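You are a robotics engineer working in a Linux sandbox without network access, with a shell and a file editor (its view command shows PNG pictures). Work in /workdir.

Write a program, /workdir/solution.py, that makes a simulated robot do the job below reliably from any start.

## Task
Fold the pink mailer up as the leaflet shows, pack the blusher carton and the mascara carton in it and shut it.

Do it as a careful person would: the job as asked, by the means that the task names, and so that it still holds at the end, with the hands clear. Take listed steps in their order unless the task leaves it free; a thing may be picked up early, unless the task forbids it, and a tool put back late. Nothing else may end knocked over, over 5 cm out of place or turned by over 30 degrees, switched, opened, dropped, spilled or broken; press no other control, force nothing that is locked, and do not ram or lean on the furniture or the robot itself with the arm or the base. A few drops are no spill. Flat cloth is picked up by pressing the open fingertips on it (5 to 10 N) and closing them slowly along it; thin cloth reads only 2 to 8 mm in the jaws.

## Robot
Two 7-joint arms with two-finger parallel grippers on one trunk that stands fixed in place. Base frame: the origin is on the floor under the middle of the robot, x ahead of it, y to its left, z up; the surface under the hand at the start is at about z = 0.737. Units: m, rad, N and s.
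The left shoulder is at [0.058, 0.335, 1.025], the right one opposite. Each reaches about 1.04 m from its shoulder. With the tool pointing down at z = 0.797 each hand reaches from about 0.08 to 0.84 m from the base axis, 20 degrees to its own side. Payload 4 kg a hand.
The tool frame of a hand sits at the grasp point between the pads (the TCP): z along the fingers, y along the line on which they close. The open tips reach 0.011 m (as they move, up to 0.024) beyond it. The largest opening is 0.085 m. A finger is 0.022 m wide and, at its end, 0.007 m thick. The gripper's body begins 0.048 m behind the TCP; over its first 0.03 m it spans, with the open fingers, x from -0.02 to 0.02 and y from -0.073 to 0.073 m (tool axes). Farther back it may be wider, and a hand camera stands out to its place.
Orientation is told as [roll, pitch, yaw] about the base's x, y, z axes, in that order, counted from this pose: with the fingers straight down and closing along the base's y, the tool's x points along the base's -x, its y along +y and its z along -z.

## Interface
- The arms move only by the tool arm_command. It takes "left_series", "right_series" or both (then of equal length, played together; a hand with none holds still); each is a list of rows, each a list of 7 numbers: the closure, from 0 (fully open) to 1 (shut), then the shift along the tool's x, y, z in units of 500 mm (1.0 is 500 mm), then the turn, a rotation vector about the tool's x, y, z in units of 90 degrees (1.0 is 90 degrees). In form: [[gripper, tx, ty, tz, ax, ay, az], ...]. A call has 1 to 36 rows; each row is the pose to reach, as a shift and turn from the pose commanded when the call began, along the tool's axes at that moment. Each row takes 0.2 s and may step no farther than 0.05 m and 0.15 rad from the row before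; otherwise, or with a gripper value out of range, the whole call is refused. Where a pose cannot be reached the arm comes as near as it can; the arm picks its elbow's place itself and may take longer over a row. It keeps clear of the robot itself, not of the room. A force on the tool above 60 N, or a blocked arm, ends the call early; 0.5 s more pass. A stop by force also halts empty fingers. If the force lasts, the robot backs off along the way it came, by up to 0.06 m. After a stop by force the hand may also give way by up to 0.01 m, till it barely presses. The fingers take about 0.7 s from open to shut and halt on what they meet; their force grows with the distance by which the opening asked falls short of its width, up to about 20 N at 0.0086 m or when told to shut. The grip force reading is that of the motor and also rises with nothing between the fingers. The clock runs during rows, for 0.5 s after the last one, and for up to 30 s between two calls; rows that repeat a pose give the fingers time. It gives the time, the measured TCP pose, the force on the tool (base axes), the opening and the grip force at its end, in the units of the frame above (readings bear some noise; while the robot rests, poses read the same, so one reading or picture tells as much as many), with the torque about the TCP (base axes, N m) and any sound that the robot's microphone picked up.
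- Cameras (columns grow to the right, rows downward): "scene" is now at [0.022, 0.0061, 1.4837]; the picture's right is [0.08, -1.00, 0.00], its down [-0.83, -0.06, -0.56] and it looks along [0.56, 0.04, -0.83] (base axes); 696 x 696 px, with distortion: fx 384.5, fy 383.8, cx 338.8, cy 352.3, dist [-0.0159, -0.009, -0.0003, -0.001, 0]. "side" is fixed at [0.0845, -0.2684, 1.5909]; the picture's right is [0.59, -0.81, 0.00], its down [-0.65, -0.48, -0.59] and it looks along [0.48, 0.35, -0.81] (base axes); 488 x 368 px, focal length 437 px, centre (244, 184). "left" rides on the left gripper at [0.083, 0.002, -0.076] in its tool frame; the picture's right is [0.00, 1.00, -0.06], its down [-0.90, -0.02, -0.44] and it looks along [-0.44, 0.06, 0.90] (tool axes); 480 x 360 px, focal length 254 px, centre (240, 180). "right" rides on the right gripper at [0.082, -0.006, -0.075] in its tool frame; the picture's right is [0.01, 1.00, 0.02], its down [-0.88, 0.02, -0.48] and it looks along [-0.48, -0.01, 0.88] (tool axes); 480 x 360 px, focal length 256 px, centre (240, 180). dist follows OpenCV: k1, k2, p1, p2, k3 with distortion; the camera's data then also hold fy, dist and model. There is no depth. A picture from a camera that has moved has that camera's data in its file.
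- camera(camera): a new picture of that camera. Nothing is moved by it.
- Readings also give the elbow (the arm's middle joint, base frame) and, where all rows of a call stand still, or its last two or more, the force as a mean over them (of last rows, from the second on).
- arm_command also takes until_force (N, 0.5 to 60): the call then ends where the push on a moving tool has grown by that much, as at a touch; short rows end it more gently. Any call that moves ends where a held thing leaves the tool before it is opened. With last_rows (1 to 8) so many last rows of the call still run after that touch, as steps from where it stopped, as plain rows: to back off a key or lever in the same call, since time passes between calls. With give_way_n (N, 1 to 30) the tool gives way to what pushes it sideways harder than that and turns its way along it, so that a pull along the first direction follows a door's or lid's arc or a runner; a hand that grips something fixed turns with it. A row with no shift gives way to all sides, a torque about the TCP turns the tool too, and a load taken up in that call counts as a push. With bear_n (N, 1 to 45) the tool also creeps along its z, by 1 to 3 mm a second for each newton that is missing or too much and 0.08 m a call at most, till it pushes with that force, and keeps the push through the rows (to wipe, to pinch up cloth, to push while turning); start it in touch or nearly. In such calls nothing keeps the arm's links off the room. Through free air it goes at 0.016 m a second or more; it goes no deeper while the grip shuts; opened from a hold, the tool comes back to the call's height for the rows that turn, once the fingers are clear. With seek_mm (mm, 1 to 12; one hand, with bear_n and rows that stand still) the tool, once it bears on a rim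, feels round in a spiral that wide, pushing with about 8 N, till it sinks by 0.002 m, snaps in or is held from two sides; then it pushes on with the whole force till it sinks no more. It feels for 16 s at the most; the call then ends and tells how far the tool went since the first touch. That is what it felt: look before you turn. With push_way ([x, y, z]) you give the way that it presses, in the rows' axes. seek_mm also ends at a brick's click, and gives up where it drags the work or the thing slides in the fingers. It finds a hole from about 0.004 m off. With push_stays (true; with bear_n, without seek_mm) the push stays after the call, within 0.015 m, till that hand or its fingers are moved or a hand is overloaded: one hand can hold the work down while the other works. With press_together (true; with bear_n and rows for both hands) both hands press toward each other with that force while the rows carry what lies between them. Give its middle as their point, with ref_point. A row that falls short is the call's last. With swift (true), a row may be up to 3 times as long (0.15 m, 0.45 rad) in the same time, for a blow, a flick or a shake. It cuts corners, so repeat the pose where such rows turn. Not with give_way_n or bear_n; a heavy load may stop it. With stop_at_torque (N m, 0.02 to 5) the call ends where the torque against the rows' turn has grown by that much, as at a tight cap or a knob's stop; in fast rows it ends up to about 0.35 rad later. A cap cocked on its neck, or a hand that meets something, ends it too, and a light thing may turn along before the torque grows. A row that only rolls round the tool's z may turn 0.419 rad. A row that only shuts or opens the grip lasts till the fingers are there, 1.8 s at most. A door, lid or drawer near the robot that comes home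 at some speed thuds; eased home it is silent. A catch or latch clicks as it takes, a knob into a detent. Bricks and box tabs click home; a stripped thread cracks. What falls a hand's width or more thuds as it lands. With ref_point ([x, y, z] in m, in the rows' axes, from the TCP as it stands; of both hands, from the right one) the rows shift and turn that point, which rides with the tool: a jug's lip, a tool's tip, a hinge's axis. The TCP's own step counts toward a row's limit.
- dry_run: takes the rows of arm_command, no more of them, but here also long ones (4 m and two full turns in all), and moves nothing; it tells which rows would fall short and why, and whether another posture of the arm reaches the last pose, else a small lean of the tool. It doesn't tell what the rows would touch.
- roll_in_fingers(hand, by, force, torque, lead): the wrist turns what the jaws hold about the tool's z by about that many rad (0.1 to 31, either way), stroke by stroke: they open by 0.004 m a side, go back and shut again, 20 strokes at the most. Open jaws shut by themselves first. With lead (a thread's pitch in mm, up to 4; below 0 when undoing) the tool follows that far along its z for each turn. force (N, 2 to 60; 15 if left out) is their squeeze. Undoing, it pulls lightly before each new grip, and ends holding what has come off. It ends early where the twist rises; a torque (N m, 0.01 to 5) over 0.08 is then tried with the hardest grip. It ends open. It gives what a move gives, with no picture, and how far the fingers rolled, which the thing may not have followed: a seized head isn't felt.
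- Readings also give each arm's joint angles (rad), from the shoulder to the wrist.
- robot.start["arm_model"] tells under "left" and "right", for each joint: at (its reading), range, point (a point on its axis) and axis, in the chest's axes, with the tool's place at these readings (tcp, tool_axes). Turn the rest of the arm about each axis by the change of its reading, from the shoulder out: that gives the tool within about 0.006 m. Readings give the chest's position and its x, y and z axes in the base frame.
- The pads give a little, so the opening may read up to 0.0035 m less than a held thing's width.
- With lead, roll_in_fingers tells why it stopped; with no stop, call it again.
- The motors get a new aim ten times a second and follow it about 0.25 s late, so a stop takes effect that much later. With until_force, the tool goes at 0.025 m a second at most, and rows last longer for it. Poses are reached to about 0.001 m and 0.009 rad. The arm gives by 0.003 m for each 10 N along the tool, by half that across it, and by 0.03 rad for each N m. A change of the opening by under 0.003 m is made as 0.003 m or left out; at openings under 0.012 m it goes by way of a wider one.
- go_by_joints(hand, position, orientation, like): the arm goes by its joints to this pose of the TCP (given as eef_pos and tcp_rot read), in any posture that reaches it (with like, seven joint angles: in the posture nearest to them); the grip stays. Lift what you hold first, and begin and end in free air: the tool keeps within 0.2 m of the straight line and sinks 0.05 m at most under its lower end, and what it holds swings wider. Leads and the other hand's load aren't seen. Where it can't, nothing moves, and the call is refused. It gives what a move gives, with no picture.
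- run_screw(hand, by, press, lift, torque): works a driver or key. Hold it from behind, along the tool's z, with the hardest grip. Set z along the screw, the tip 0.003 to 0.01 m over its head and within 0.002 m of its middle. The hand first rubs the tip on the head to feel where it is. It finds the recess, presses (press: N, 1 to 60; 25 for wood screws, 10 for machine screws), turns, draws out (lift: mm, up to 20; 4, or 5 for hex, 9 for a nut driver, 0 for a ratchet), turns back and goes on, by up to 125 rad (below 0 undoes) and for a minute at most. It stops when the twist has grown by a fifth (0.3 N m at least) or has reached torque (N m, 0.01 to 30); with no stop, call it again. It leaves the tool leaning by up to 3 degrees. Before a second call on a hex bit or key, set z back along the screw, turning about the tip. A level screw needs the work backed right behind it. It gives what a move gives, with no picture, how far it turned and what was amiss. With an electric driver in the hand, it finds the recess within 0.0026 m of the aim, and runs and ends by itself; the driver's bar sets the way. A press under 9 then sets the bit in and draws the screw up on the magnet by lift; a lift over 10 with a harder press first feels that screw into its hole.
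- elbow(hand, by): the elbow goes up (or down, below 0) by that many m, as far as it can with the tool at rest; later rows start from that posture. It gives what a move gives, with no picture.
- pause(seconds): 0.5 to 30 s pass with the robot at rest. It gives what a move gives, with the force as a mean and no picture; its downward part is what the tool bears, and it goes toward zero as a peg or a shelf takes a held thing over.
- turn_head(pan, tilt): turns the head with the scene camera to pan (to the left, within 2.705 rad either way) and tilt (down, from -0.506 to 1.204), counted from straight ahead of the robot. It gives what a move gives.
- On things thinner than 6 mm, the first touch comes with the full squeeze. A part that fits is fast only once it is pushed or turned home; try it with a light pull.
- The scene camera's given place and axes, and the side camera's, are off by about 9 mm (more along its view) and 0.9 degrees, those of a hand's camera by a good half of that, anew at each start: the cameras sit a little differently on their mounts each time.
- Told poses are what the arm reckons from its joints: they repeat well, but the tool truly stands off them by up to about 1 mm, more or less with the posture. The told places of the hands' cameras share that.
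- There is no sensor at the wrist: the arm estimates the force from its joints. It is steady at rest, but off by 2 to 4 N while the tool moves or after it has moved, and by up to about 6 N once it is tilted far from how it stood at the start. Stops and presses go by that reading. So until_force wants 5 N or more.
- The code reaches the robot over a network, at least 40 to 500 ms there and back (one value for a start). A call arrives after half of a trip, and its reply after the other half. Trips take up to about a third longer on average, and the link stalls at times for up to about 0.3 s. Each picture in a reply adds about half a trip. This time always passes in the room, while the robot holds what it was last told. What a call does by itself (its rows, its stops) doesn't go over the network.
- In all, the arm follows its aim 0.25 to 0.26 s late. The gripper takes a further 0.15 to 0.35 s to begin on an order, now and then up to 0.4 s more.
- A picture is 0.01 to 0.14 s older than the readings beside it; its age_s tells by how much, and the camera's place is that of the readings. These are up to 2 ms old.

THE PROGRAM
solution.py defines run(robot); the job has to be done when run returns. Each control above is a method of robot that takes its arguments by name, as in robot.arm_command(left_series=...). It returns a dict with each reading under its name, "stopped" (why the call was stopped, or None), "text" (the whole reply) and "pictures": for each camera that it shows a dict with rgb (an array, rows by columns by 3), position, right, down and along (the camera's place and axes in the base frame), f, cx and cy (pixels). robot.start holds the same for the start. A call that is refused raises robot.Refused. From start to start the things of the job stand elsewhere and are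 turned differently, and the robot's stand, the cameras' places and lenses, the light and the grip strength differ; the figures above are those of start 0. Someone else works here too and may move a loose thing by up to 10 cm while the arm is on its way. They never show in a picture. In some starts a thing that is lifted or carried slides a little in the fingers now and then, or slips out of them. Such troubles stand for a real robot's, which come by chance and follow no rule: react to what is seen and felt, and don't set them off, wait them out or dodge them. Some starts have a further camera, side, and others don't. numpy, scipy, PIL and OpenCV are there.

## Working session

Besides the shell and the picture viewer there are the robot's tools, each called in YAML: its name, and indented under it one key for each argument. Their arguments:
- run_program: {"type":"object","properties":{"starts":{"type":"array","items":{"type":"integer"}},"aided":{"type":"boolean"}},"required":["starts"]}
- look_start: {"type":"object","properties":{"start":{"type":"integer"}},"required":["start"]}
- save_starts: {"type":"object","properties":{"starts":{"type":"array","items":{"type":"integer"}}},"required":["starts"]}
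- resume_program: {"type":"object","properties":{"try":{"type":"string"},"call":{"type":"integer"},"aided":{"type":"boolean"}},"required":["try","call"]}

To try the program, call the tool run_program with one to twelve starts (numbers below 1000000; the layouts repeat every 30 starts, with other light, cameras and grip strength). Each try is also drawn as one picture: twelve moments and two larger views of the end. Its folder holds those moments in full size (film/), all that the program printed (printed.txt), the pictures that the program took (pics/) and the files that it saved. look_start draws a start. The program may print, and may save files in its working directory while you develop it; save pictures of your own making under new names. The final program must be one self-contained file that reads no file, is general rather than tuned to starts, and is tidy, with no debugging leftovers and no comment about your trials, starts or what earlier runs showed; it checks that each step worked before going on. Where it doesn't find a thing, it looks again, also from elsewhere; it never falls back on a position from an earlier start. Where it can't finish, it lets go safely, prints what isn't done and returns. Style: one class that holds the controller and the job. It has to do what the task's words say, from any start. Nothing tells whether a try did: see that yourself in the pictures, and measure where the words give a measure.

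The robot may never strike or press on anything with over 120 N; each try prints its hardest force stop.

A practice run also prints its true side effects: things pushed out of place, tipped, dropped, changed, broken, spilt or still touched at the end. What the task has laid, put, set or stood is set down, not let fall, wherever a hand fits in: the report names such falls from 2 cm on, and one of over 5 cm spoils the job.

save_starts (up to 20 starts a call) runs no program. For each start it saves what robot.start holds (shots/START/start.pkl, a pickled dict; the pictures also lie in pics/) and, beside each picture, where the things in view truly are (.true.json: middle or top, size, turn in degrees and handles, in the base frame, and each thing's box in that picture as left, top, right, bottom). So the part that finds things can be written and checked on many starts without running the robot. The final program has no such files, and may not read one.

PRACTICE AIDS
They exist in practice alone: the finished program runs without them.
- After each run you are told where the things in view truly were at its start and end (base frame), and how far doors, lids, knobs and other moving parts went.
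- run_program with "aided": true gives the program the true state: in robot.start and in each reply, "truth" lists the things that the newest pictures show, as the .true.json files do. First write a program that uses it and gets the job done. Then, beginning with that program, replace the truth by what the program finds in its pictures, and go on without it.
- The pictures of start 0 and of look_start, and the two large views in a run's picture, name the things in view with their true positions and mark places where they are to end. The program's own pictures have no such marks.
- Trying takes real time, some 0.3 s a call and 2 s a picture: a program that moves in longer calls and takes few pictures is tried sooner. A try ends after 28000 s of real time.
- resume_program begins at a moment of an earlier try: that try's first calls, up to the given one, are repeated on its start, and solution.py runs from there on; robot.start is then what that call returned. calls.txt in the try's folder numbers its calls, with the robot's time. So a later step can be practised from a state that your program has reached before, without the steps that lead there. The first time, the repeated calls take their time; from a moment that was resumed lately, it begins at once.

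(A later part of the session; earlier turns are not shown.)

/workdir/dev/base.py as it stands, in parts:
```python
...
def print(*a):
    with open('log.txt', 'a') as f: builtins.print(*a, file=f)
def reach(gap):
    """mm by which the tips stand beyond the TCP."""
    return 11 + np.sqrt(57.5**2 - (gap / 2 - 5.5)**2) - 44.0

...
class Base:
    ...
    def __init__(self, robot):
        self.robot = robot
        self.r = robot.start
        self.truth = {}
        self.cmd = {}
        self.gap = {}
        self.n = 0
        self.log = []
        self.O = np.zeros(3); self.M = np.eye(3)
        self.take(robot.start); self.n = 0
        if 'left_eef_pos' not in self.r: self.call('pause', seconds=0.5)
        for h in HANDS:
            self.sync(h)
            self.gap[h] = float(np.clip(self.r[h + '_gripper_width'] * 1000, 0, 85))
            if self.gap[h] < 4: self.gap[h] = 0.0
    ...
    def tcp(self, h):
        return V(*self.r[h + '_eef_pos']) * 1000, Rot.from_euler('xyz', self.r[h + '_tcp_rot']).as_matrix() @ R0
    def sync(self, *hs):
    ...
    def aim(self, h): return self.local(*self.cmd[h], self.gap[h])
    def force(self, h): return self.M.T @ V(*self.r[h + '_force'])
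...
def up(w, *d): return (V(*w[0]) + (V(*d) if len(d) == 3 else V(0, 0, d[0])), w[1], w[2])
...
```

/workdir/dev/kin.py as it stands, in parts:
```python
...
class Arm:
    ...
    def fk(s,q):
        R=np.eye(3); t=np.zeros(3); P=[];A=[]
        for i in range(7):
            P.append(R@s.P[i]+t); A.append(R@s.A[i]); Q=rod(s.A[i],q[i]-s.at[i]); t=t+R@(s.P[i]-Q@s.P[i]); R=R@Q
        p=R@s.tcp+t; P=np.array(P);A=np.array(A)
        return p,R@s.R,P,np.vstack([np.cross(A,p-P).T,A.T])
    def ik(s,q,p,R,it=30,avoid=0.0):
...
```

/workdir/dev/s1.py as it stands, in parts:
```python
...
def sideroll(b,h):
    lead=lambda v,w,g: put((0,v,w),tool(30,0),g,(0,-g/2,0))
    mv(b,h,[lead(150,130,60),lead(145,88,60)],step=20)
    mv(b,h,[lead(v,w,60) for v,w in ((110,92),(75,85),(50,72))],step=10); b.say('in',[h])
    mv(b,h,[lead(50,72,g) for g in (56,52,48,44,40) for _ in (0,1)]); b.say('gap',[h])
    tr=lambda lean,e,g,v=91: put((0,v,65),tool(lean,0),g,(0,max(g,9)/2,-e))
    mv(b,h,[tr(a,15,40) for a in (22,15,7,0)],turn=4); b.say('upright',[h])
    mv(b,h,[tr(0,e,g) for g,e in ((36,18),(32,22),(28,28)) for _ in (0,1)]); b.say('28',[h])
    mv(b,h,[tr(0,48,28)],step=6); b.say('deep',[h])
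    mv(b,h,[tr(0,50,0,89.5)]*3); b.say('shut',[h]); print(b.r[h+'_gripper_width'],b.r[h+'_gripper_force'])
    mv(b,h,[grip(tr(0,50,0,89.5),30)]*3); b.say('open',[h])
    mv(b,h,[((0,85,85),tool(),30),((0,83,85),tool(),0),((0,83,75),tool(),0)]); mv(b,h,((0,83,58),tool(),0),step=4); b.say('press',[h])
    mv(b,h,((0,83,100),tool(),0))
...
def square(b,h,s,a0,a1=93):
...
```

```bash
cd /workdir && mkdir -p src && cat > src/a_head.py <<'E'
"""Folds the pink mailer, packs the blusher and the mascara carton in it and shuts it.

Lengths are in mm and angles in degrees. The box frame lies on the table under the middle of the
mailer's base: u towards the lid, v to the left, z up. A hand pose is (fingertip point, rotation,
jaw gap) in that frame; it is written for the left hand and mirrored for the right one.
"""
import re

import cv2
import numpy as np
from scipy.ndimage import map_coordinates
from scipy.spatial.transform import Rotation

HANDS = ("left", "right")
OTHER = {"left": "right", "right": "left"}
MIRROR = {"left": np.eye(3), "right": np.diag([1.0, -1.0, 1.0])}
TOOL_DOWN = np.diag([-1.0, 1.0, -1.0])
OPEN = 85.0
FINGER = 7.3
SLOW_BELOW = 85.0

E
cat > src/b_geom.py <<'E'

def vec(*values):
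    return np.array(values, float)


def sind(angle):
    return np.sin(np.radians(angle))


def cosd(angle):
    return np.cos(np.radians(angle))


def turned(axis, angle):
    """Rotation matrix about a unit axis."""
    return cv2.Rodrigues(vec(*axis) * np.radians(angle))[0]


def yawed(angle):
    return turned((0, 0, 1), angle)


def tool(out=0.0, back=0.0, spin=0.0, yaw=0.0):
    """Fingers down, spun about themselves, with the wrist leaning outwards and towards the lid."""
    return yawed(yaw) @ turned((0, 1, 0), back) @ turned((1, 0, 0), -out) @ yawed(spin) @ TOOL_DOWN


def tip_reach(gap):
    """How far the fingertips stand beyond the TCP."""
    return np.sqrt(57.5 ** 2 - (gap / 2 - 5.5) ** 2) - 33.0


def pose(point, rotation, gap, feature=(0, 0, 0)):
    """The pose that puts a feature of the fingers (tool axes, from between the tips) on a point."""
    return vec(*point) - rotation @ vec(*feature), rotation, gap


def shifted(hand_pose, u=0.0, v=0.0, z=0.0):
    return hand_pose[0] + vec(u, v, z), hand_pose[1], hand_pose[2]


def drawn_back(hand_pose, distance):
    return shifted(hand_pose, *(-distance * hand_pose[1][:, 2]))


def with_gap(hand_pose, gap):
    """The same TCP with another jaw gap."""
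    return drawn_back(hand_pose, tip_reach(hand_pose[2]) - tip_reach(gap))[:2] + (gap,)


def tip_extent(rotation, gap, direction):
    """How far the corners of the fingertips stand out along a direction."""
    return 11 * abs(direction @ rotation[:, 0]) + (gap / 2 + FINGER) * abs(direction @ rotation[:, 1])


def lowest(hand_pose):
    return hand_pose[0][2] - tip_extent(*hand_pose[1:], vec(0, 0, 1))


def grounded(hand_pose, height):
    return shifted(hand_pose, z=height - lowest(hand_pose))


def chain(start, *links):
    """End of a run of (length, direction) links in the u-z plane; direction 0 is u, 90 is up."""
    return vec(*start) + sum(length * vec(cosd(way), 0, sind(way)) for length, way in links)


def lid_point(wall, lid, along, v, inwards=0.0):
    """A point of the lid, given the directions of the back wall and of the lid."""
    return chain((51.5, v, 1.5), (62.5, wall), (along, lid), (inwards, lid + 90))


def flap_point(lid, fold, along, v, inwards=0.0):
    return chain(lid_point(90, lid, 99.5, v), (along, lid + fold), (inwards, lid + fold + 90))


def side_point(outer, fold, along, u):
    """A point on the outside of the left inner wall."""
    v, _, z = chain((88, 0, 1.5), (63.5, outer), (6.2, outer + max(fold / 2, fold - 13)),
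                    (along, outer + fold), (-1.5, outer + fold + 90))
    return vec(u, v, z)

E
cat > src/d_ctrl.py <<'E'

class MailerPacker:
    """The controller and the job. A step that goes wrong raises RuntimeError."""

    def __init__(self, robot):
        self.robot = robot
        self.readings = robot.start
        self.aim = {hand: self.measured(hand) for hand in HANDS}
        self.clicks = 0
        self.box = {"x": 420.0, "y": 0.0, "z": 740.0, "yaw": 0.0, **dict.fromkeys(HINGES, 0.0)}
        self.mounts = {camera: np.zeros(6) for camera in ("scene",) + HANDS}

    # ---------------------------------------------------------------- moving

    def call(self, control, **arguments):
        reply = getattr(self.robot, control)(**arguments)
        if "left_eef_pos" in reply:
            self.readings = reply
        self.clicks += len(re.findall(r"heard:.*click", reply["text"]))
        return reply

    def measured(self, hand):
        """TCP, rotation and jaw gap in the base frame."""
        rotation = Rotation.from_euler("xyz", self.readings[hand + "_tcp_rot"]).as_matrix() @ TOOL_DOWN
        gap = np.clip(self.readings[hand + "_gripper_width"] * 1000, 0, OPEN)
        return vec(*self.readings[hand + "_eef_pos"]) * 1000, rotation, gap

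    def box_frame(self, hand):
        return vec(self.box["x"], self.box["y"], self.box["z"]), yawed(self.box["yaw"]) @ MIRROR[hand]

    def to_base(self, hand, hand_pose):
        origin, axes = self.box_frame(hand)
        tcp, rotation, gap = drawn_back(hand_pose, tip_reach(hand_pose[2]))
        return origin + axes @ tcp, axes @ rotation @ MIRROR[hand], gap

    def to_box(self, hand, tcp_pose):
        origin, axes = self.box_frame(hand)
        tip, rotation, gap = drawn_back(tcp_pose, -tip_reach(tcp_pose[2]))
        return axes.T @ (tip - origin), axes.T @ rotation @ MIRROR[hand], gap

    def aimed(self, hand):
        return self.to_box(hand, self.aim[hand])

    def reached(self, hand):
        return self.to_box(hand, self.measured(hand))

    def load(self, hand):
        """How hard the hand bears down, in N."""
        return self.readings[hand + "_force"][2]

    def rows_along(self, paths, step, turn):
        """Cuts the hands' paths into short steps that stay in time and sink slowly near the work."""
        last = {hand: self.aimed(hand) for hand in paths}
        rows = {hand: [] for hand in paths}
        for index in range(max(map(len, paths.values()))):
            goal = {hand: path[min(index, len(path) - 1)] for hand, path in paths.items()}
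            twist = {hand: Rotation.from_matrix(last[hand][1].T @ goal[hand][1]).as_rotvec() for hand in paths}
            count = 1
            for hand in paths:
                count = max(count, np.linalg.norm(goal[hand][0] - last[hand][0]) / step,
                            np.degrees(np.linalg.norm(twist[hand])) / turn, abs(goal[hand][2] - last[hand][2]) / 20)
            stride, part = 1 / np.ceil(count - 1e-6), 0.0
            while part < 1 - 1e-6:
                advance = min(stride, 1 - part)
                for hand in paths:
                    drop = lowest(last[hand]) - lowest(goal[hand])
                    if drop > 10:
                        advance = min(advance, max(10, lowest(last[hand]) - part * drop - SLOW_BELOW) / drop)
                part += advance
                for hand in paths:
                    (tip, rotation, gap), end = last[hand], goal[hand]
                    rows[hand].append(self.to_base(hand, (tip + (end[0] - tip) * part,
                                                          rotation @ cv2.Rodrigues(twist[hand] * part)[0],
                                                          gap + (end[2] - gap) * part)))
            last = goal
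        return rows

    def series(self, hand, rows):
        start, axes, _ = self.aim[hand]
        return [np.r_[np.clip(1 - gap / OPEN, 0, 1), axes.T @ (tcp - start) / 500,
                      Rotation.from_matrix(axes.T @ rotation).as_rotvec() / (np.pi / 2)].tolist()
                for tcp, rotation, gap in rows]

    def follow(self, paths, step=38, turn=8, carrying=False, **options):
        """Plays the hands' paths together. Returns False where a touch or a lost load ended them."""
        rows = self.rows_along(paths, step, turn)
        while any(rows.values()):
            batch = {hand: rest[:36] for hand, rest in rows.items()}
            reply = self.call("arm_command", **options,
                              **{hand + "_series": self.series(hand, part) for hand, part in batch.items()})
            stop, short = reply["stopped"], "out of reach" in reply["text"]
            ended = re.search(r"row (\d+)", reply["text"]) if stop or short else None
            done = int(ended.group(1)) if ended else 36
            for hand, part in batch.items():
                self.aim[hand] = part[:done][-1]
            if not (stop or short):
                rows = {hand: rest[done:] for hand, rest in rows.items()}
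                continue
            wanted = dict(self.aim)
            self.adopt_measured()
            if stop and "left the tool" in stop and not carrying:
                # A panel that swings off the pads ends the call and slackens both hands.
                rows = {hand: rest[done - 1:] or rest[-1:] for hand, rest in rows.items()}
                count = max(map(len, rows.values()))
                rows = {hand: [self.aim[hand]] + rows.get(hand, [wanted[hand]] * count) for hand in HANDS}
                rows = self.rows_along({hand: [self.to_box(hand, row) for row in rest[1:]]
                                        for hand, rest in rows.items()}, 40, 8.5)
            elif stop and ("left the tool" in stop or "until_force" in options):
                return False
            else:
                raise RuntimeError(stop or "a hand could not reach its pose")
        return True

    def adopt_measured(self):
        for hand in HANDS:
            self.aim[hand] = self.measured(hand)[:2] + (self.aim[hand][2],)

    def move(self, hand, *path, **options):
        return self.follow({hand: path}, **options)

    def move_both(self, *path, **options):
        return self.follow(dict.fromkeys(HANDS, path), **options)

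    def set_gap(self, hand, gap):
        """Works the jaws with the TCP at rest and returns the gap that they reach."""
        self.move(hand, *[with_gap(self.aimed(hand), gap)] * 4)
        return self.measured(hand)[2]

    def wait(self, seconds):
        self.call("pause", seconds=seconds)

    def withdraw(self, hands=HANDS, goal=None):
        """Draws the hands out of the work along their fingers and takes them to where they watch it."""
        goal = goal or pose((0, 190, 190), tool(35), 0)
        paths = {}
        for hand in hands:
            now = self.aimed(hand)
            paths[hand] = [drawn_back(now, max(0, 90 - lowest(now)) / abs(now[1][2, 2])), goal]
        self.follow(paths)

E
cat > src/f_job.py <<'E'
    # ---------------------------------------------------------------- holding the box

    def bear_down(self, hand, hold, force, above):
        """Lowers a hand from above onto its hold and presses there with about that force."""
        self.move(hand, above, shifted(hold, z=14))
        self.move(hand, shifted(hold, z=-force / 2.3), step=5)
        if self.load(hand) < force / 3:
            raise RuntimeError("the holding hand found nothing to press on")

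    def hold_base(self, hand):
        hold = pose((10, 92, 3.5), tool(0, -3), OPEN)
        self.bear_down(hand, hold, 20, shifted(hold, z=100))

    def hold_side_wall(self, hand, u=0, back=-3):
        hold = pose((u, 85, 42), tool(0, back), 36)
        self.move(hand, shifted(hold, v=20, z=70), shifted(hold, z=45), hold)
        if not 6 < self.set_gap(hand, 0) < 13:
            raise RuntimeError("the holding hand missed the side wall")
        self.move(hand, shifted(self.aimed(hand), z=-4))

    def hold_wall_top(self, hand):
        hold = pose((-25, 85, 63), tool(30), 30, (0, -15, 0))
        self.bear_down(hand, hold, 30, shifted(hold, v=25, z=66))

    # ---------------------------------------------------------------- folding

    def catch_edge(self, hand, edge, outwards, corner, rolled, roll):
        """Presses an inner pad on a flat panel's edge and rolls it, so that it takes the edge up."""
        def at(offset, angle, height):
            return grounded(pose(vec(*edge) + offset * outwards, rolled(angle), OPEN, corner), height)

        self.move(hand, at(7, 0, 14))
        self.move(hand, at(7, 0, -0.8), at(-8, 0, -0.8), step=5)
        self.move(hand, *[at(-8, angle, 0) for angle in (8, 16, 24, roll)], turn=8.4)

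    def fold_back_wall(self, hand):
        pad = -OPEN / 2
        hold = pose((-34, 50, 5.5), tool(0, -12), OPEN)
        self.follow({hand: [pose((170, 86, 90), tool(0, 3, 90, 14), OPEN)], OTHER[hand]: [shifted(hold, z=90)]})
        self.confirm_box()
        self.bear_down(OTHER[hand], hold, 22, shifted(hold, z=80))
        self.catch_edge(hand, (207, 84, 0), vec(cosd(19.6), sind(19.6), 0), (11, pad, 0),
                        lambda roll: tool(roll, 3 + roll / 10, 90, 14), 30)
        lift = [pose(lid_point(wall, lid, 87.5, 100, -1.5) - vec(press, 0, 9),
                     tool(30, 6, 90, 3 + np.degrees(np.arctan(0.355 * cosd(lid)))), OPEN, (-11, pad, 0))
                for wall, lid, press in ((6, 10, 6), (12, 20, 6), (19, 30, 5), (33, 45, 4), (48, 60, 3),
                                         (63, 75, 2), (75, 87, 0), (84, 96, 0))]
        grip = tool(30, 0, 90)
        self.move(hand, *lift, *[pose(lid_point(86, 93, 56, 102, -2), grip, gap, (0, -gap / 2, 0))
                                 for gap in (85, 85, 75, 65, 55, 45, 35, 25, 15, 15)], step=11)

        def upright_lid(wall):
            return pose(lid_point(wall, 90, 56, 102), grip, 0)

        self.move(hand, *[upright_lid(88)] * 3)
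        if self.measured(hand)[2] < 1.2:
            raise RuntimeError("the lid did not come up between the fingers")
        self.move(hand, *map(upright_lid, (110, 125, 135, 145, 152, 158)), step=7)
        self.wait(20)
        free = pose(lid_point(100, 80, 56, 102), grip, 80)
        self.move(hand, *map(upright_lid, (145, 135, 120, 105)), step=9)
        self.move(hand, free, free, shifted(free, v=40, z=70), step=15)

    def fold_front_wall(self, hand):
        pad = OPEN / 2
        hold = pose((27, 32, 5.5), tool(30, -4), 0)
        self.follow({hand: [pose((-70, 100, 180), tool(0, -3, 90, 5), OPEN), pose((-80, 30, 80), tool(0, -3, 90, 5), OPEN)],
                     OTHER[hand]: [shifted(hold, -15, 70, 150), shifted(hold, 0, 30, 80)]})
        self.confirm_box()
        self.bear_down(OTHER[hand], hold, 26, shifted(hold, 0, 15, 60))
        self.catch_edge(hand, (-114, 16, 0), vec(-1, 0, 0), (11, pad, 0),
                        lambda roll: tool(roll, -3 - roll / 10, 90, 5), 28)
        lean = tool(28, -6, 90, -4)

        def outside(angle, along):
            return chain((-51.5, 35, 1.5), (along, 180 - angle), (1.5, 270 - angle))

        def push(angle):
            return pose(outside(angle, 50), lean, 20, (-11, 10, 0))

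        self.move(hand, *[pose(outside(angle, 62.5) + vec(press, 0, -9), lean, OPEN, (-11, pad, 0))
                          for angle, press in ((12, 8), (25, 8), (40, 8), (55, 7), (70, 6))], step=8)
        self.set_gap(hand, 20)
        self.move(hand, *map(push, (115, 130, 140, 150, 159)), step=8)
        self.wait(20)
        self.move(hand, *map(push, (148, 135, 120, 105, 90)), shifted(push(80), -5, 0, 30),
                  shifted(push(80), -10, 20, 60), step=14)

    def sweep(self, hand, hinge, inwards, lean, height, lever, peak, seconds):
        """Sweeps a panel that stands out to the side round its hinge, far enough for it to stay square."""
        def touch(angle):
            along = vec(0, cosd(angle), 0) + inwards * sind(angle)
            normal = vec(0, sind(angle), 0) - inwards * cosd(angle)
            tip = hinge + along * (lever + 4 * max(0, 1 - angle / 90)) + normal * (1.5 + tip_extent(lean, 0, normal))
            return pose((tip[0], tip[1], height or tip[2]), lean, 0)

        self.move(hand, *map(touch, np.linspace(0, peak, 11)), step=13)
        self.wait(seconds)
        self.move(hand, *map(touch, (140, 120, 100, 80, 60)), step=20)

    def fold_ear(self, hand, end):
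        """End is 1 for the back wall's ear and -1 for the front wall's."""
        lean = tool(45, -4 if end > 0 else 8)
        self.move(hand, pose((end * 70, 165, 85), lean, 0), pose((end * 95, 155, 38), lean, 0),
                  pose((end * 95, 122, 19), lean, 0), step=30)
        self.sweep(hand, vec(end * 52, 84.7, 17), vec(-end, 0, 0), lean, 17, 33, 155, 3)
        self.move(hand, shifted(self.aimed(hand), v=30, z=70))

    def square_wall(self, hand, end):
        """Takes a folded ear and pulls its wall upright by it."""
        def by_ear(wall, gap):
            ear = chain((51.5, 85.5, 1.5), (30, wall), (30, wall + 90)) * (end, 1, 1)
            return with_gap(pose(ear, tool(0, -6 - end * (wall - 80)), 44), gap)

        self.move(hand, shifted(by_ear(80, 44), z=50), by_ear(80, 44))
        if self.set_gap(hand, 0) < 1.2:
            raise RuntimeError("an ear is not folded in")
        self.move(hand, by_ear(93, 0), turn=4)
        self.set_gap(hand, 44)
        self.move(hand, shifted(self.aimed(hand), z=55))

    def raise_side_wall(self, hand):
        pad = OPEN / 2
        self.move(hand, pose((-18, 186, 90), tool(3, 0, 0, 5), OPEN))
        self.catch_edge(hand, (-33, 220, 0), vec(0, 1, 0), (11, pad, 0),
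                        lambda roll: tool(3 + roll / 10, roll, 0, 5), 28)

        def push(outer, fold, out, gap=28, back=0):
            return pose(side_point(outer, fold, 51, -25), tool(out, back), gap, (0, gap / 2, 0))

        lift = [pose(side_point(outer, fold, 62.3, -14) - vec(0, press, 9), tool(6, back, 0, -back / 7), OPEN, (-11, pad, 0))
                for outer, fold, press, back in ((2, 8, 8, 28), (5, 15, 7, 28), (8, 28, 6, 28), (10, 42, 5, 28),
                                                 (12, 55, 3, 22), (13, 68, 1, 14))]
        self.move(hand, *lift, push(20, 76, 8, OPEN, 7), push(35, 78, 12, OPEN), push(50, 78, 15, OPEN), step=10)
        self.set_gap(hand, 28)
        self.move(hand, push(80, 82, 20), push(90, 85, 24), push(92, 98, 24), push(92, 112, 24), step=8)
        self.wait(4)
        self.move(hand, push(85, 90, 24), push(70, 75, 24), push(55, 60, 24),
                  shifted(push(48, 55, 24), v=10, z=30), step=20)

    def roll_inner_wall(self, hand):
        def leading(v, z, gap=60):
            return pose((0, v, z), tool(30), gap, (0, -gap / 2, 0))

        def astride(out, depth, gap, v=91):
            return pose((0, v, 65), tool(out), gap, (0, max(gap, 9) / 2, -depth))

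        self.move(hand, leading(150, 130), leading(145, 88), step=25)
        self.move(hand, leading(110, 92), leading(75, 85), leading(50, 72), leading(50, 72),
                  *[leading(50, 72, gap) for gap in np.repeat((56, 52, 48, 44, 40), 2)], step=10)
        self.move(hand, *[astride(out, 15, 40) for out in (22, 15, 7, 0)],
                  *[astride(0, depth, gap) for depth, gap in ((18, 36), (22, 32), (28, 28)) for _ in range(2)],
                  astride(0, 48, 28), step=6, turn=4)
        self.move(hand, *[astride(0, 50, 0, 89.5)] * 3)
        self.set_gap(hand, 30)
        top = pose((0, 83, 66.5), tool(), 0)
        self.move(hand, pose((0, 85, 85), tool(), 30), *[shifted(top, z=18)] * 2, shifted(top, z=10))
        self.move(hand, shifted(top, z=-9), step=4)
        self.move(hand, shifted(top, z=30))

    def pinch_lid(self, hand, along):
        lid = self.box["back"] + self.box["lid"]
        grip = pose(lid_point(self.box["back"], lid, along, 48), tool(25, 90 - lid, 90), 50)
        clear = drawn_back(grip, 175 - along)
        self.move(hand, shifted(clear, v=60), clear)
        self.move(hand, grip, step=15)
        if not 1.2 < self.set_gap(hand, 0) < 6:
            raise RuntimeError("the fingers missed the lid")
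        return clear

    def fold_wing(self, hand):
        clear = self.pinch_lid(OTHER[hand], 87)
        lid = self.box["back"] + self.box["lid"]
        hinge, inwards = lid_point(self.box["back"], lid, 58, 77), vec(-sind(lid), 0, cosd(lid))
        behind = pose(hinge + vec(0, 38, 0) - 36 * inwards, tool(45), 0)
        self.move(hand, shifted(behind, v=60, z=20), behind)
        self.sweep(hand, hinge, inwards, tool(45), None, 36, 162, 4)
        self.move(hand, shifted(self.aimed(hand), v=60, z=10))
        self.set_gap(OTHER[hand], 50)
        self.move(OTHER[hand], clear, shifted(clear, v=70, z=10))

    def fold_flap(self, hand):
        rest = self.box["back"] + self.box["lid"]

        def by_flap(lid, fold, gap=0):
            return pose(flap_point(lid, fold, 22, 48), tool(25, 90 - lid - fold, 90), gap)

        self.hold_side_wall(OTHER[hand], -25, -8)
        self.pinch_lid(hand, 124)
        self.move(hand, *[by_flap(rest + (38 - rest) * part, 86 * part) for part in np.linspace(0.1, 1, 10)])
        self.wait(4)
        self.move(hand, *[by_flap(38 + (rest - 42) * part, 86 - 38 * part) for part in np.linspace(0.25, 1, 4)])
        self.set_gap(hand, 60)
        self.move(hand, drawn_back(self.aimed(hand), 60))

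    def tuck_lid(self, hand):
        gap, v = 62, -8

        def on_flap(lid, fold, forwards=0):
            outer = FINGER if lid + fold < 180 else 0
            return pose(flap_point(lid, fold, 36 + outer, v, -1.5), tool(8, -forwards, 90), gap, (0, gap / 2 + outer, 0))

        def on_lid(u, z):
            return pose((u, v, z), tool(8, 0, 90), gap, (0, -gap / 2, 0))

        start = on_flap(self.box["back"] + self.box["lid"], self.box["flap"])
        self.hold_wall_top(OTHER[hand])
        self.move(hand, shifted(start, 0, 110, 60), shifted(start, 20, 0, 50), shifted(start, 20))
        self.move(hand, *[on_flap(*stage) for stage in ((75, 60), (95, 68), (115, 80), (130, 98), (140, 112, 2),
                                                        (147, 119, 7), (152, 119, 12), (156, 117, 15))], step=11)
        self.move(hand, on_lid(0, 80), on_lid(-32, 74), step=7)
        self.withdraw([OTHER[hand]])
        self.move(hand, on_lid(-32, 59), step=4)
        self.wait(5)
        self.move(hand, on_lid(-32, 80), step=8)

E
cat > dev/mock.py <<'E'
"""Kinematic stand-in for the robot."""
import sys; sys.path.insert(0,'/workdir/dev')
from kin import *
R0=np.diag([-1.,1,-1])
class Mock:
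    class Refused(Exception): pass
    def __init__(s,n=0):
        st=pickle.load(open(f'/workdir/shots/{n}/start.pkl','rb'))
        s.arm={h:Arm(h,st) for h in ('left','right')}; s.q={h:np.array(st[h+'_joint angles']) for h in s.arm}
        s.cmd={h:s.arm[h].fk(s.q[h])[:2] for h in s.arm}; s.g={h:0.085 for h in s.arm}; s.t=0; s.err={}; s.tag=''; s.trace=[]
        s.start=dict(st,**s.reply())
    def reply(s):
        r={'stopped':None,'text':'','t':s.t}
        for h in s.arm:
            p,R=s.cmd[h]; r[h+'_eef_pos']=p; r[h+'_tcp_rot']=Rot.from_matrix(R@R0).as_euler('xyz'); r[h+'_force']=[0,0,20]
            r[h+'_gripper_width']=max(s.g[h],s.__dict__.get('thick',0.003)); r[h+'_joint angles']=s.q[h]; r[h+'_elbow']=s.arm[h].fk(s.q[h])[2][3]
        return r
    def arm_command(s,**k):
        for h in s.arm:
            rows=k.get(h+'_series')
            if not rows: continue
            assert len(rows)<=36
            p0,Ra=s.cmd[h]; pl,Rl=p0,Ra
            for r in rows:
                p=p0+Ra@np.array(r[1:4])*0.5; R=Ra@Rot.from_rotvec(np.array(r[4:])*np.pi/2).as_matrix()
                assert np.linalg.norm(p-pl)<=0.05 and Rot.from_matrix(Rl.T@R).magnitude()<=0.15,(s.tag,np.linalg.norm(p-pl),Rot.from_matrix(Rl.T@R).magnitude())
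                if np.linalg.norm(p-pl)>1e-6 or not np.allclose(R,Rl):
                    s.q[h],e=s.arm[h].ik(s.q[h],p,R,it=12)
                    if e>0.001:
                        at=''.join(str(i+1) for i in range(7) if min(abs(s.q[h][i]-s.arm[h].lim[i]))<0.12)
                        if e>s.err.get((s.tag,h),(0,))[0]: s.err[s.tag,h]=(e,at)
                pl,Rl=p,R; s.g[h]=0.085*(1-r[0]); s.trace.append((s.tag,h,p,R,s.g[h],s.q[h]))
            s.cmd[h]=(p,R); n=len(rows)
        s.t+=0.2*n+0.7
        return s.reply()
    def pause(s,seconds): s.t+=seconds; return s.reply()
    def go_by_joints(s,hand,position,orientation,like=None):
        R=Rot.from_euler('xyz',orientation).as_matrix()@R0
        s.q[hand],e=s.arm[hand].ik(np.array(like,float),np.array(position),R,it=60); s.cmd[hand]=(np.array(position),R); s.t+=2
        return s.reply()
E
cat > dev/reach.py <<'E'
import sys; sys.path.insert(0,'/workdir/dev')
from mock import *
src=''.join(open('/workdir/src/'+f).read() for f in ('a_head.py','b_geom.py'))+"\nHINGES=('back','lid','flap')\n"+''.join(open('/workdir/src/'+f).read() for f in ('d_ctrl.py','f_job.py'))
exec(src)
MailerPacker.confirm_box=lambda s:None
def trial(x,y,yaw,only=None):
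    m=Mock(0); c=MailerPacker(m); c.box.update(x=x,y=y,yaw=yaw,z=745,back=90,lid=-30,flap=50); out={}
    def ears(h): c.hold_base(OTHER[h]); c.fold_ear(h,-1); c.fold_ear(h,1)
    def sq(h): c.square_wall(h,1); c.square_wall(h,-1)
    def side(h): c.raise_side_wall(h); c.roll_inner_wall(h)
    def flap(h):
        o=c.set_gap; c.set_gap=lambda hh,g:(o(hh,g),3 if hh==h else 9)[1]; c.fold_flap(h); c.set_gap=o
    for name,f in (('back',c.fold_back_wall),('front',c.fold_front_wall),('ears',ears),('sq',sq),('side',side),('wing',c.fold_wing),('flap',flap),('tuck',c.tuck_lid)):
        if only and name not in only: continue
        for h in HANDS:
            for k in HANDS:
                p,R,g=c.to_base(k,pose((0,190,190),tool(35),0))
                c.call('go_by_joints',hand=k,position=p/1000,orientation=Rot.from_matrix(R@R0).as_euler('xyz'),like=[-0.8,0.7,-1.3,1.9,0.6,0.7,2.3])
            c.adopt_measured(); m.tag=name+h[0].upper(); f(h); c.withdraw()
    return m
def line(a):
    m=trial(*a,only=sys.argv[1:]); return f"{a} t={m.t:.0f} "+' '.join(f"{t}/{h[0]}:{e*1000:.0f}j{at}" for (t,h),(e,at) in m.err.items())
if __name__=='__main__':
    from multiprocessing import Pool
    A=[(321,32,-3),(331,-46,3),(350,0,0),(374,126,14),(385,-130,17),(380,98,31),(404,111,-12),(404,-59,-2),(440,0,0),(462,17,20),(478,52,25),(492,48,-15),(515,35,0),(543,98,-31),(543,0,0)]
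    for l in Pool(2).map(line,A): print(l)
E
time python3 dev/reach.py
```

```text
(321, 32, -3) t=632 frontL/l:137j137 frontR/r:45j7 earsL/l:5j4 earsR/r:38j4
(331, -46, 3) t=632 frontL/l:59j7 frontR/r:141j137 earsL/l:32j4
(350, 0, 0) t=632 frontL/l:123j137 frontR/r:123j137 earsL/l:2j4 earsR/r:2j4
(374, 126, 14) t=632 frontL/l:126j17 earsL/l:16j4 wingL/r:4j6 flapR/r:8j46
(385, -130, 17) t=632 earsL/l:38j47 wingL/r:11j6 flapR/r:3j6
(380, 98, 31) t=632 backL/l:26j4 backR/l:4j4 frontL/l:36j34 frontR/l:18j4 earsL/l:98j4 sideL/l:43j4 wingL/r:64j6 wingL/l:6j4 flapL/l:8j47 flapR/r:60j6 flapR/l:1j4 tuckL/l:12j4 tuckR/l:44j4
(404, 111, -12) t=632 earsR/r:15j47 wingR/l:7j6
(404, -59, -2) t=632 
(440, 0, 0) t=632 
(462, 17, 20) t=632 earsL/l:16j47 wingL/r:67j6 flapR/r:63j6
(478, 52, 25) t=632 backR/r:5j4 earsL/l:23j47 wingL/r:97j46 flapR/r:94j46 tuckR/r:15j4
(492, 48, -15) t=632 wingR/l:68j6 flapL/l:62j6
(515, 35, 0) t=632 wingL/r:48j46 wingR/l:30j6 flapL/l:29j46 flapR/r:35j46 tuckR/r:5j4
(543, 98, -31) t=632 backL/l:21j67 backR/l:21j67 frontL/l:21j67 frontR/l:21j67 earsL/l:74j67 earsR/l:21j67 sqL/l:21j67 sideL/l:21j67 wingL/l:80j67 wingR/l:141j46 flapL/l:133j46 flapR/l:21j67 tuckL/l:189j36 tuckR/l:21j67
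(543, 0, 0) t=632 wingL/r:57j46 wingR/l:57j46 flapL/l:50j46 flapR/r:50j46 tuckL/l:11j4 tuckR/r:11j4
real	0m12.630s
user	0m23.283s
sys	0m0.253s
```

```bash
cd /workdir && python3 - <<'E'
s=open('dev/reach.py').read()
s=s.replace("lid=-30","lid=-12").replace("    def sq(h)","    def tuck(h): c.box['lid']=-28; c.tuck_lid(h)\n    def sq(h)").replace("('tuck',c.tuck_lid)","('tuck',tuck)")
import re
s=re.sub(r"    A=\[.*\]\n","    A=[(x,y,0) for x in (320,380,400,420,480,500,520,545) for y in (0,50,100)]\n",s)
open('dev/reach.py','w').write(s)
E
python3 dev/reach.py
```

```text
(320, 0, 0) t=631 frontL/l:62j7 frontR/r:62j7 earsL/l:23j4 earsR/r:23j4 flapL/l:18j4 flapR/r:18j4
(320, 50, 0) t=631 frontL/l:132j137 frontR/r:82j7 earsL/l:14j4 earsR/r:25j4 flapR/r:53j7
(320, 100, 0) t=631 frontL/l:151j137 earsR/r:24j47 flapL/l:2j4 flapR/r:7j7
(380, 0, 0) t=631 
(380, 50, 0) t=631 
(380, 100, 0) t=631 frontL/l:153j137
(400, 0, 0) t=631 
(400, 50, 0) t=631 
(400, 100, 0) t=631 
(420, 0, 0) t=631 
(420, 50, 0) t=631 
(420, 100, 0) t=631 
(480, 0, 0) t=631 
(480, 50, 0) t=631 
(480, 100, 0) t=631 tuckR/r:6j4
(500, 0, 0) t=631 
(500, 50, 0) t=631 
(500, 100, 0) t=631 tuckR/r:135j67
(520, 0, 0) t=631 
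(520, 50, 0) t=631 tuckR/r:10j4
(520, 100, 0) t=631 backR/r:5j4 tuckR/r:131j7
(545, 0, 0) t=631 tuckL/l:10j4 tuckR/r:10j4
(545, 50, 0) t=631 backR/r:5j4 tuckR/r:116j7
(545, 100, 0) t=631 backR/r:127j7 tuckR/r:134j7
```

```bash
cd /workdir && ls -la . src dev && cat src/a_head.py src/b_geom.py
```

```text
.:
total 64
drwxr-xr-x  9 agent agent  4096 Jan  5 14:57 .
drwxr-xr-x 22 root  root   4096 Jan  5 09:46 ..
drwxr-xr-x  2 agent agent  4096 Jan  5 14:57 dev
-rw-r--r--  1 agent agent   157 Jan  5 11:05 last.sh
drwxr-xr-x  2 agent agent  4096 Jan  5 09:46 pics
drwxr-xr-x 33 agent agent  4096 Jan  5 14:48 runs
drwxr-xr-x 22 agent agent  4096 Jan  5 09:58 shots
-rw-r--r--  1 agent agent 17139 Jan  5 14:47 solution.py
drwxr-xr-x  2 agent agent  4096 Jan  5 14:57 src
drwxr-xr-x  3 agent agent  4096 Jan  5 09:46 start0
drwxr-xr-x  2 agent agent  4096 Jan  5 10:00 v

dev:
total 124
drwxr-xr-x 2 agent agent 4096 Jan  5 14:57 .
drwxr-xr-x 9 agent agent 4096 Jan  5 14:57 ..
-rw-r--r-- 1 agent agent  474 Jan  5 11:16 ang.py
-rw-r--r-- 1 agent agent 7506 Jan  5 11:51 base.py
-rw-r--r-- 1 agent agent  815 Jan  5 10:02 e1.py
-rw-r--r-- 1 agent agent  358 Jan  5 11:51 e10.py
-rw-r--r-- 1 agent agent  276 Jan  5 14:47 e11.py
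-rw-r--r-- 1 agent agent  932 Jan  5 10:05 e2.py
-rw-r--r-- 1 agent agent  788 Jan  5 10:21 e3.py
-rw-r--r-- 1 agent agent  716 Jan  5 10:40 e4.py
-rw-r--r-- 1 agent agent 1662 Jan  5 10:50 e5.py
-rw-r--r-- 1 agent agent 1775 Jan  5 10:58 e6.py
-rw-r--r-- 1 agent agent   82 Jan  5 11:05 e7.py
-rw-r--r-- 1 agent agent  378 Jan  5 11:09 e8.py
-rw-r--r-- 1 agent agent   81 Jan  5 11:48 e9.py
-rw-r--r-- 1 agent agent 1593 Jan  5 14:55 kin.py
-rw-r--r-- 1 agent agent  706 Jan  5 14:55 layouts.py
-rw-r--r-- 1 agent agent 2261 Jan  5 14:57 mock.py
-rw-r--r-- 1 agent agent 4379 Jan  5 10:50 model.py
-rw-r--r-- 1 agent agent  744 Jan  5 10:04 mont.py
-rw-r--r-- 1 agent agent 1690 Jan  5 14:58 reach.py
-rw-r--r-- 1 agent agent 9357 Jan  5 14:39 s1.py
-rw-r--r-- 1 agent agent 9357 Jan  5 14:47 s1_v1.py
-rw-r--r-- 1 agent agent  603 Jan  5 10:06 util.py
-rw-r--r-- 1 agent agent 1016 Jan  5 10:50 view.py

src:
total 36
drwxr-xr-x 2 agent agent  4096 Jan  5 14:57 .
drwxr-xr-x 9 agent agent  4096 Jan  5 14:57 ..
-rw-r--r-- 1 agent agent   721 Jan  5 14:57 a_head.py
-rw-r--r-- 1 agent agent  2623 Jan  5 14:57 b_geom.py
-rw-r--r-- 1 agent agent  6840 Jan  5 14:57 d_ctrl.py
-rw-r--r-- 1 agent agent 11456 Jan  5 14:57 f_job.py
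"""Folds the pink mailer, packs the blusher and the mascara carton in it and shuts it.

Lengths are in mm and angles in degrees. The box frame lies on the table under the middle of the
mailer's base: u towards the lid, v to the left, z up. A hand pose is (fingertip point, rotation,
jaw gap) in that frame; it is written for the left hand and mirrored for the right one.
"""
import re

import cv2
import numpy as np
from scipy.ndimage import map_coordinates
from scipy.spatial.transform import Rotation

HANDS = ("left", "right")
OTHER = {"left": "right", "right": "left"}
MIRROR = {"left": np.eye(3), "right": np.diag([1.0, -1.0, 1.0])}
TOOL_DOWN = np.diag([-1.0, 1.0, -1.0])
OPEN = 85.0
FINGER = 7.3
SLOW_BELOW = 85.0


def vec(*values):
    return np.array(values, float)


def sind(angle):
    return np.sin(np.radians(angle))


def cosd(angle):
    return np.cos(np.radians(angle))


def turned(axis, angle):
    """Rotation matrix about a unit axis."""
    return cv2.Rodrigues(vec(*axis) * np.radians(angle))[0]


def yawed(angle):
    return turned((0, 0, 1), angle)


def tool(out=0.0, back=0.0, spin=0.0, yaw=0.0):
    """Fingers down, spun about themselves, with the wrist leaning outwards and towards the lid."""
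    return yawed(yaw) @ turned((0, 1, 0), back) @ turned((1, 0, 0), -out) @ yawed(spin) @ TOOL_DOWN


def tip_reach(gap):
    """How far the fingertips stand beyond the TCP."""
    return np.sqrt(57.5 ** 2 - (gap / 2 - 5.5) ** 2) - 33.0


def pose(point, rotation, gap, feature=(0, 0, 0)):
    """The pose that puts a feature of the fingers (tool axes, from between the tips) on a point."""
    return vec(*point) - rotation @ vec(*feature), rotation, gap


def shifted(hand_pose, u=0.0, v=0.0, z=0.0):
    return hand_pose[0] + vec(u, v, z), hand_pose[1], hand_pose[2]


def drawn_back(hand_pose, distance):
    return shifted(hand_pose, *(-distance * hand_pose[1][:, 2]))


def with_gap(hand_pose, gap):
    """The same TCP with another jaw gap."""
    return drawn_back(hand_pose, tip_reach(hand_pose[2]) - tip_reach(gap))[:2] + (gap,)


def tip_extent(rotation, gap, direction):
    """How far the corners of the fingertips stand out along a direction."""
    return 11 * abs(direction @ rotation[:, 0]) + (gap / 2 + FINGER) * abs(direction @ rotation[:, 1])


def lowest(hand_pose):
    return hand_pose[0][2] - tip_extent(*hand_pose[1:], vec(0, 0, 1))


def grounded(hand_pose, height):
    return shifted(hand_pose, z=height - lowest(hand_pose))


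def chain(start, *links):
    """End of a run of (length, direction) links in the u-z plane; direction 0 is u, 90 is up."""
    return vec(*start) + sum(length * vec(cosd(way), 0, sind(way)) for length, way in links)


def lid_point(wall, lid, along, v, inwards=0.0):
    """A point of the lid, given the directions of the back wall and of the lid."""
    return chain((51.5, v, 1.5), (62.5, wall), (along, lid), (inwards, lid + 90))


def flap_point(lid, fold, along, v, inwards=0.0):
    return chain(lid_point(90, lid, 99.5, v), (along, lid + fold), (inwards, lid + fold + 90))


def side_point(outer, fold, along, u):
    """A point on the outside of the left inner wall."""
    v, _, z = chain((88, 0, 1.5), (63.5, outer), (6.2, outer + max(fold / 2, fold - 13)),
                    (along, outer + fold), (-1.5, outer + fold + 90))
    return vec(u, v, z)
```

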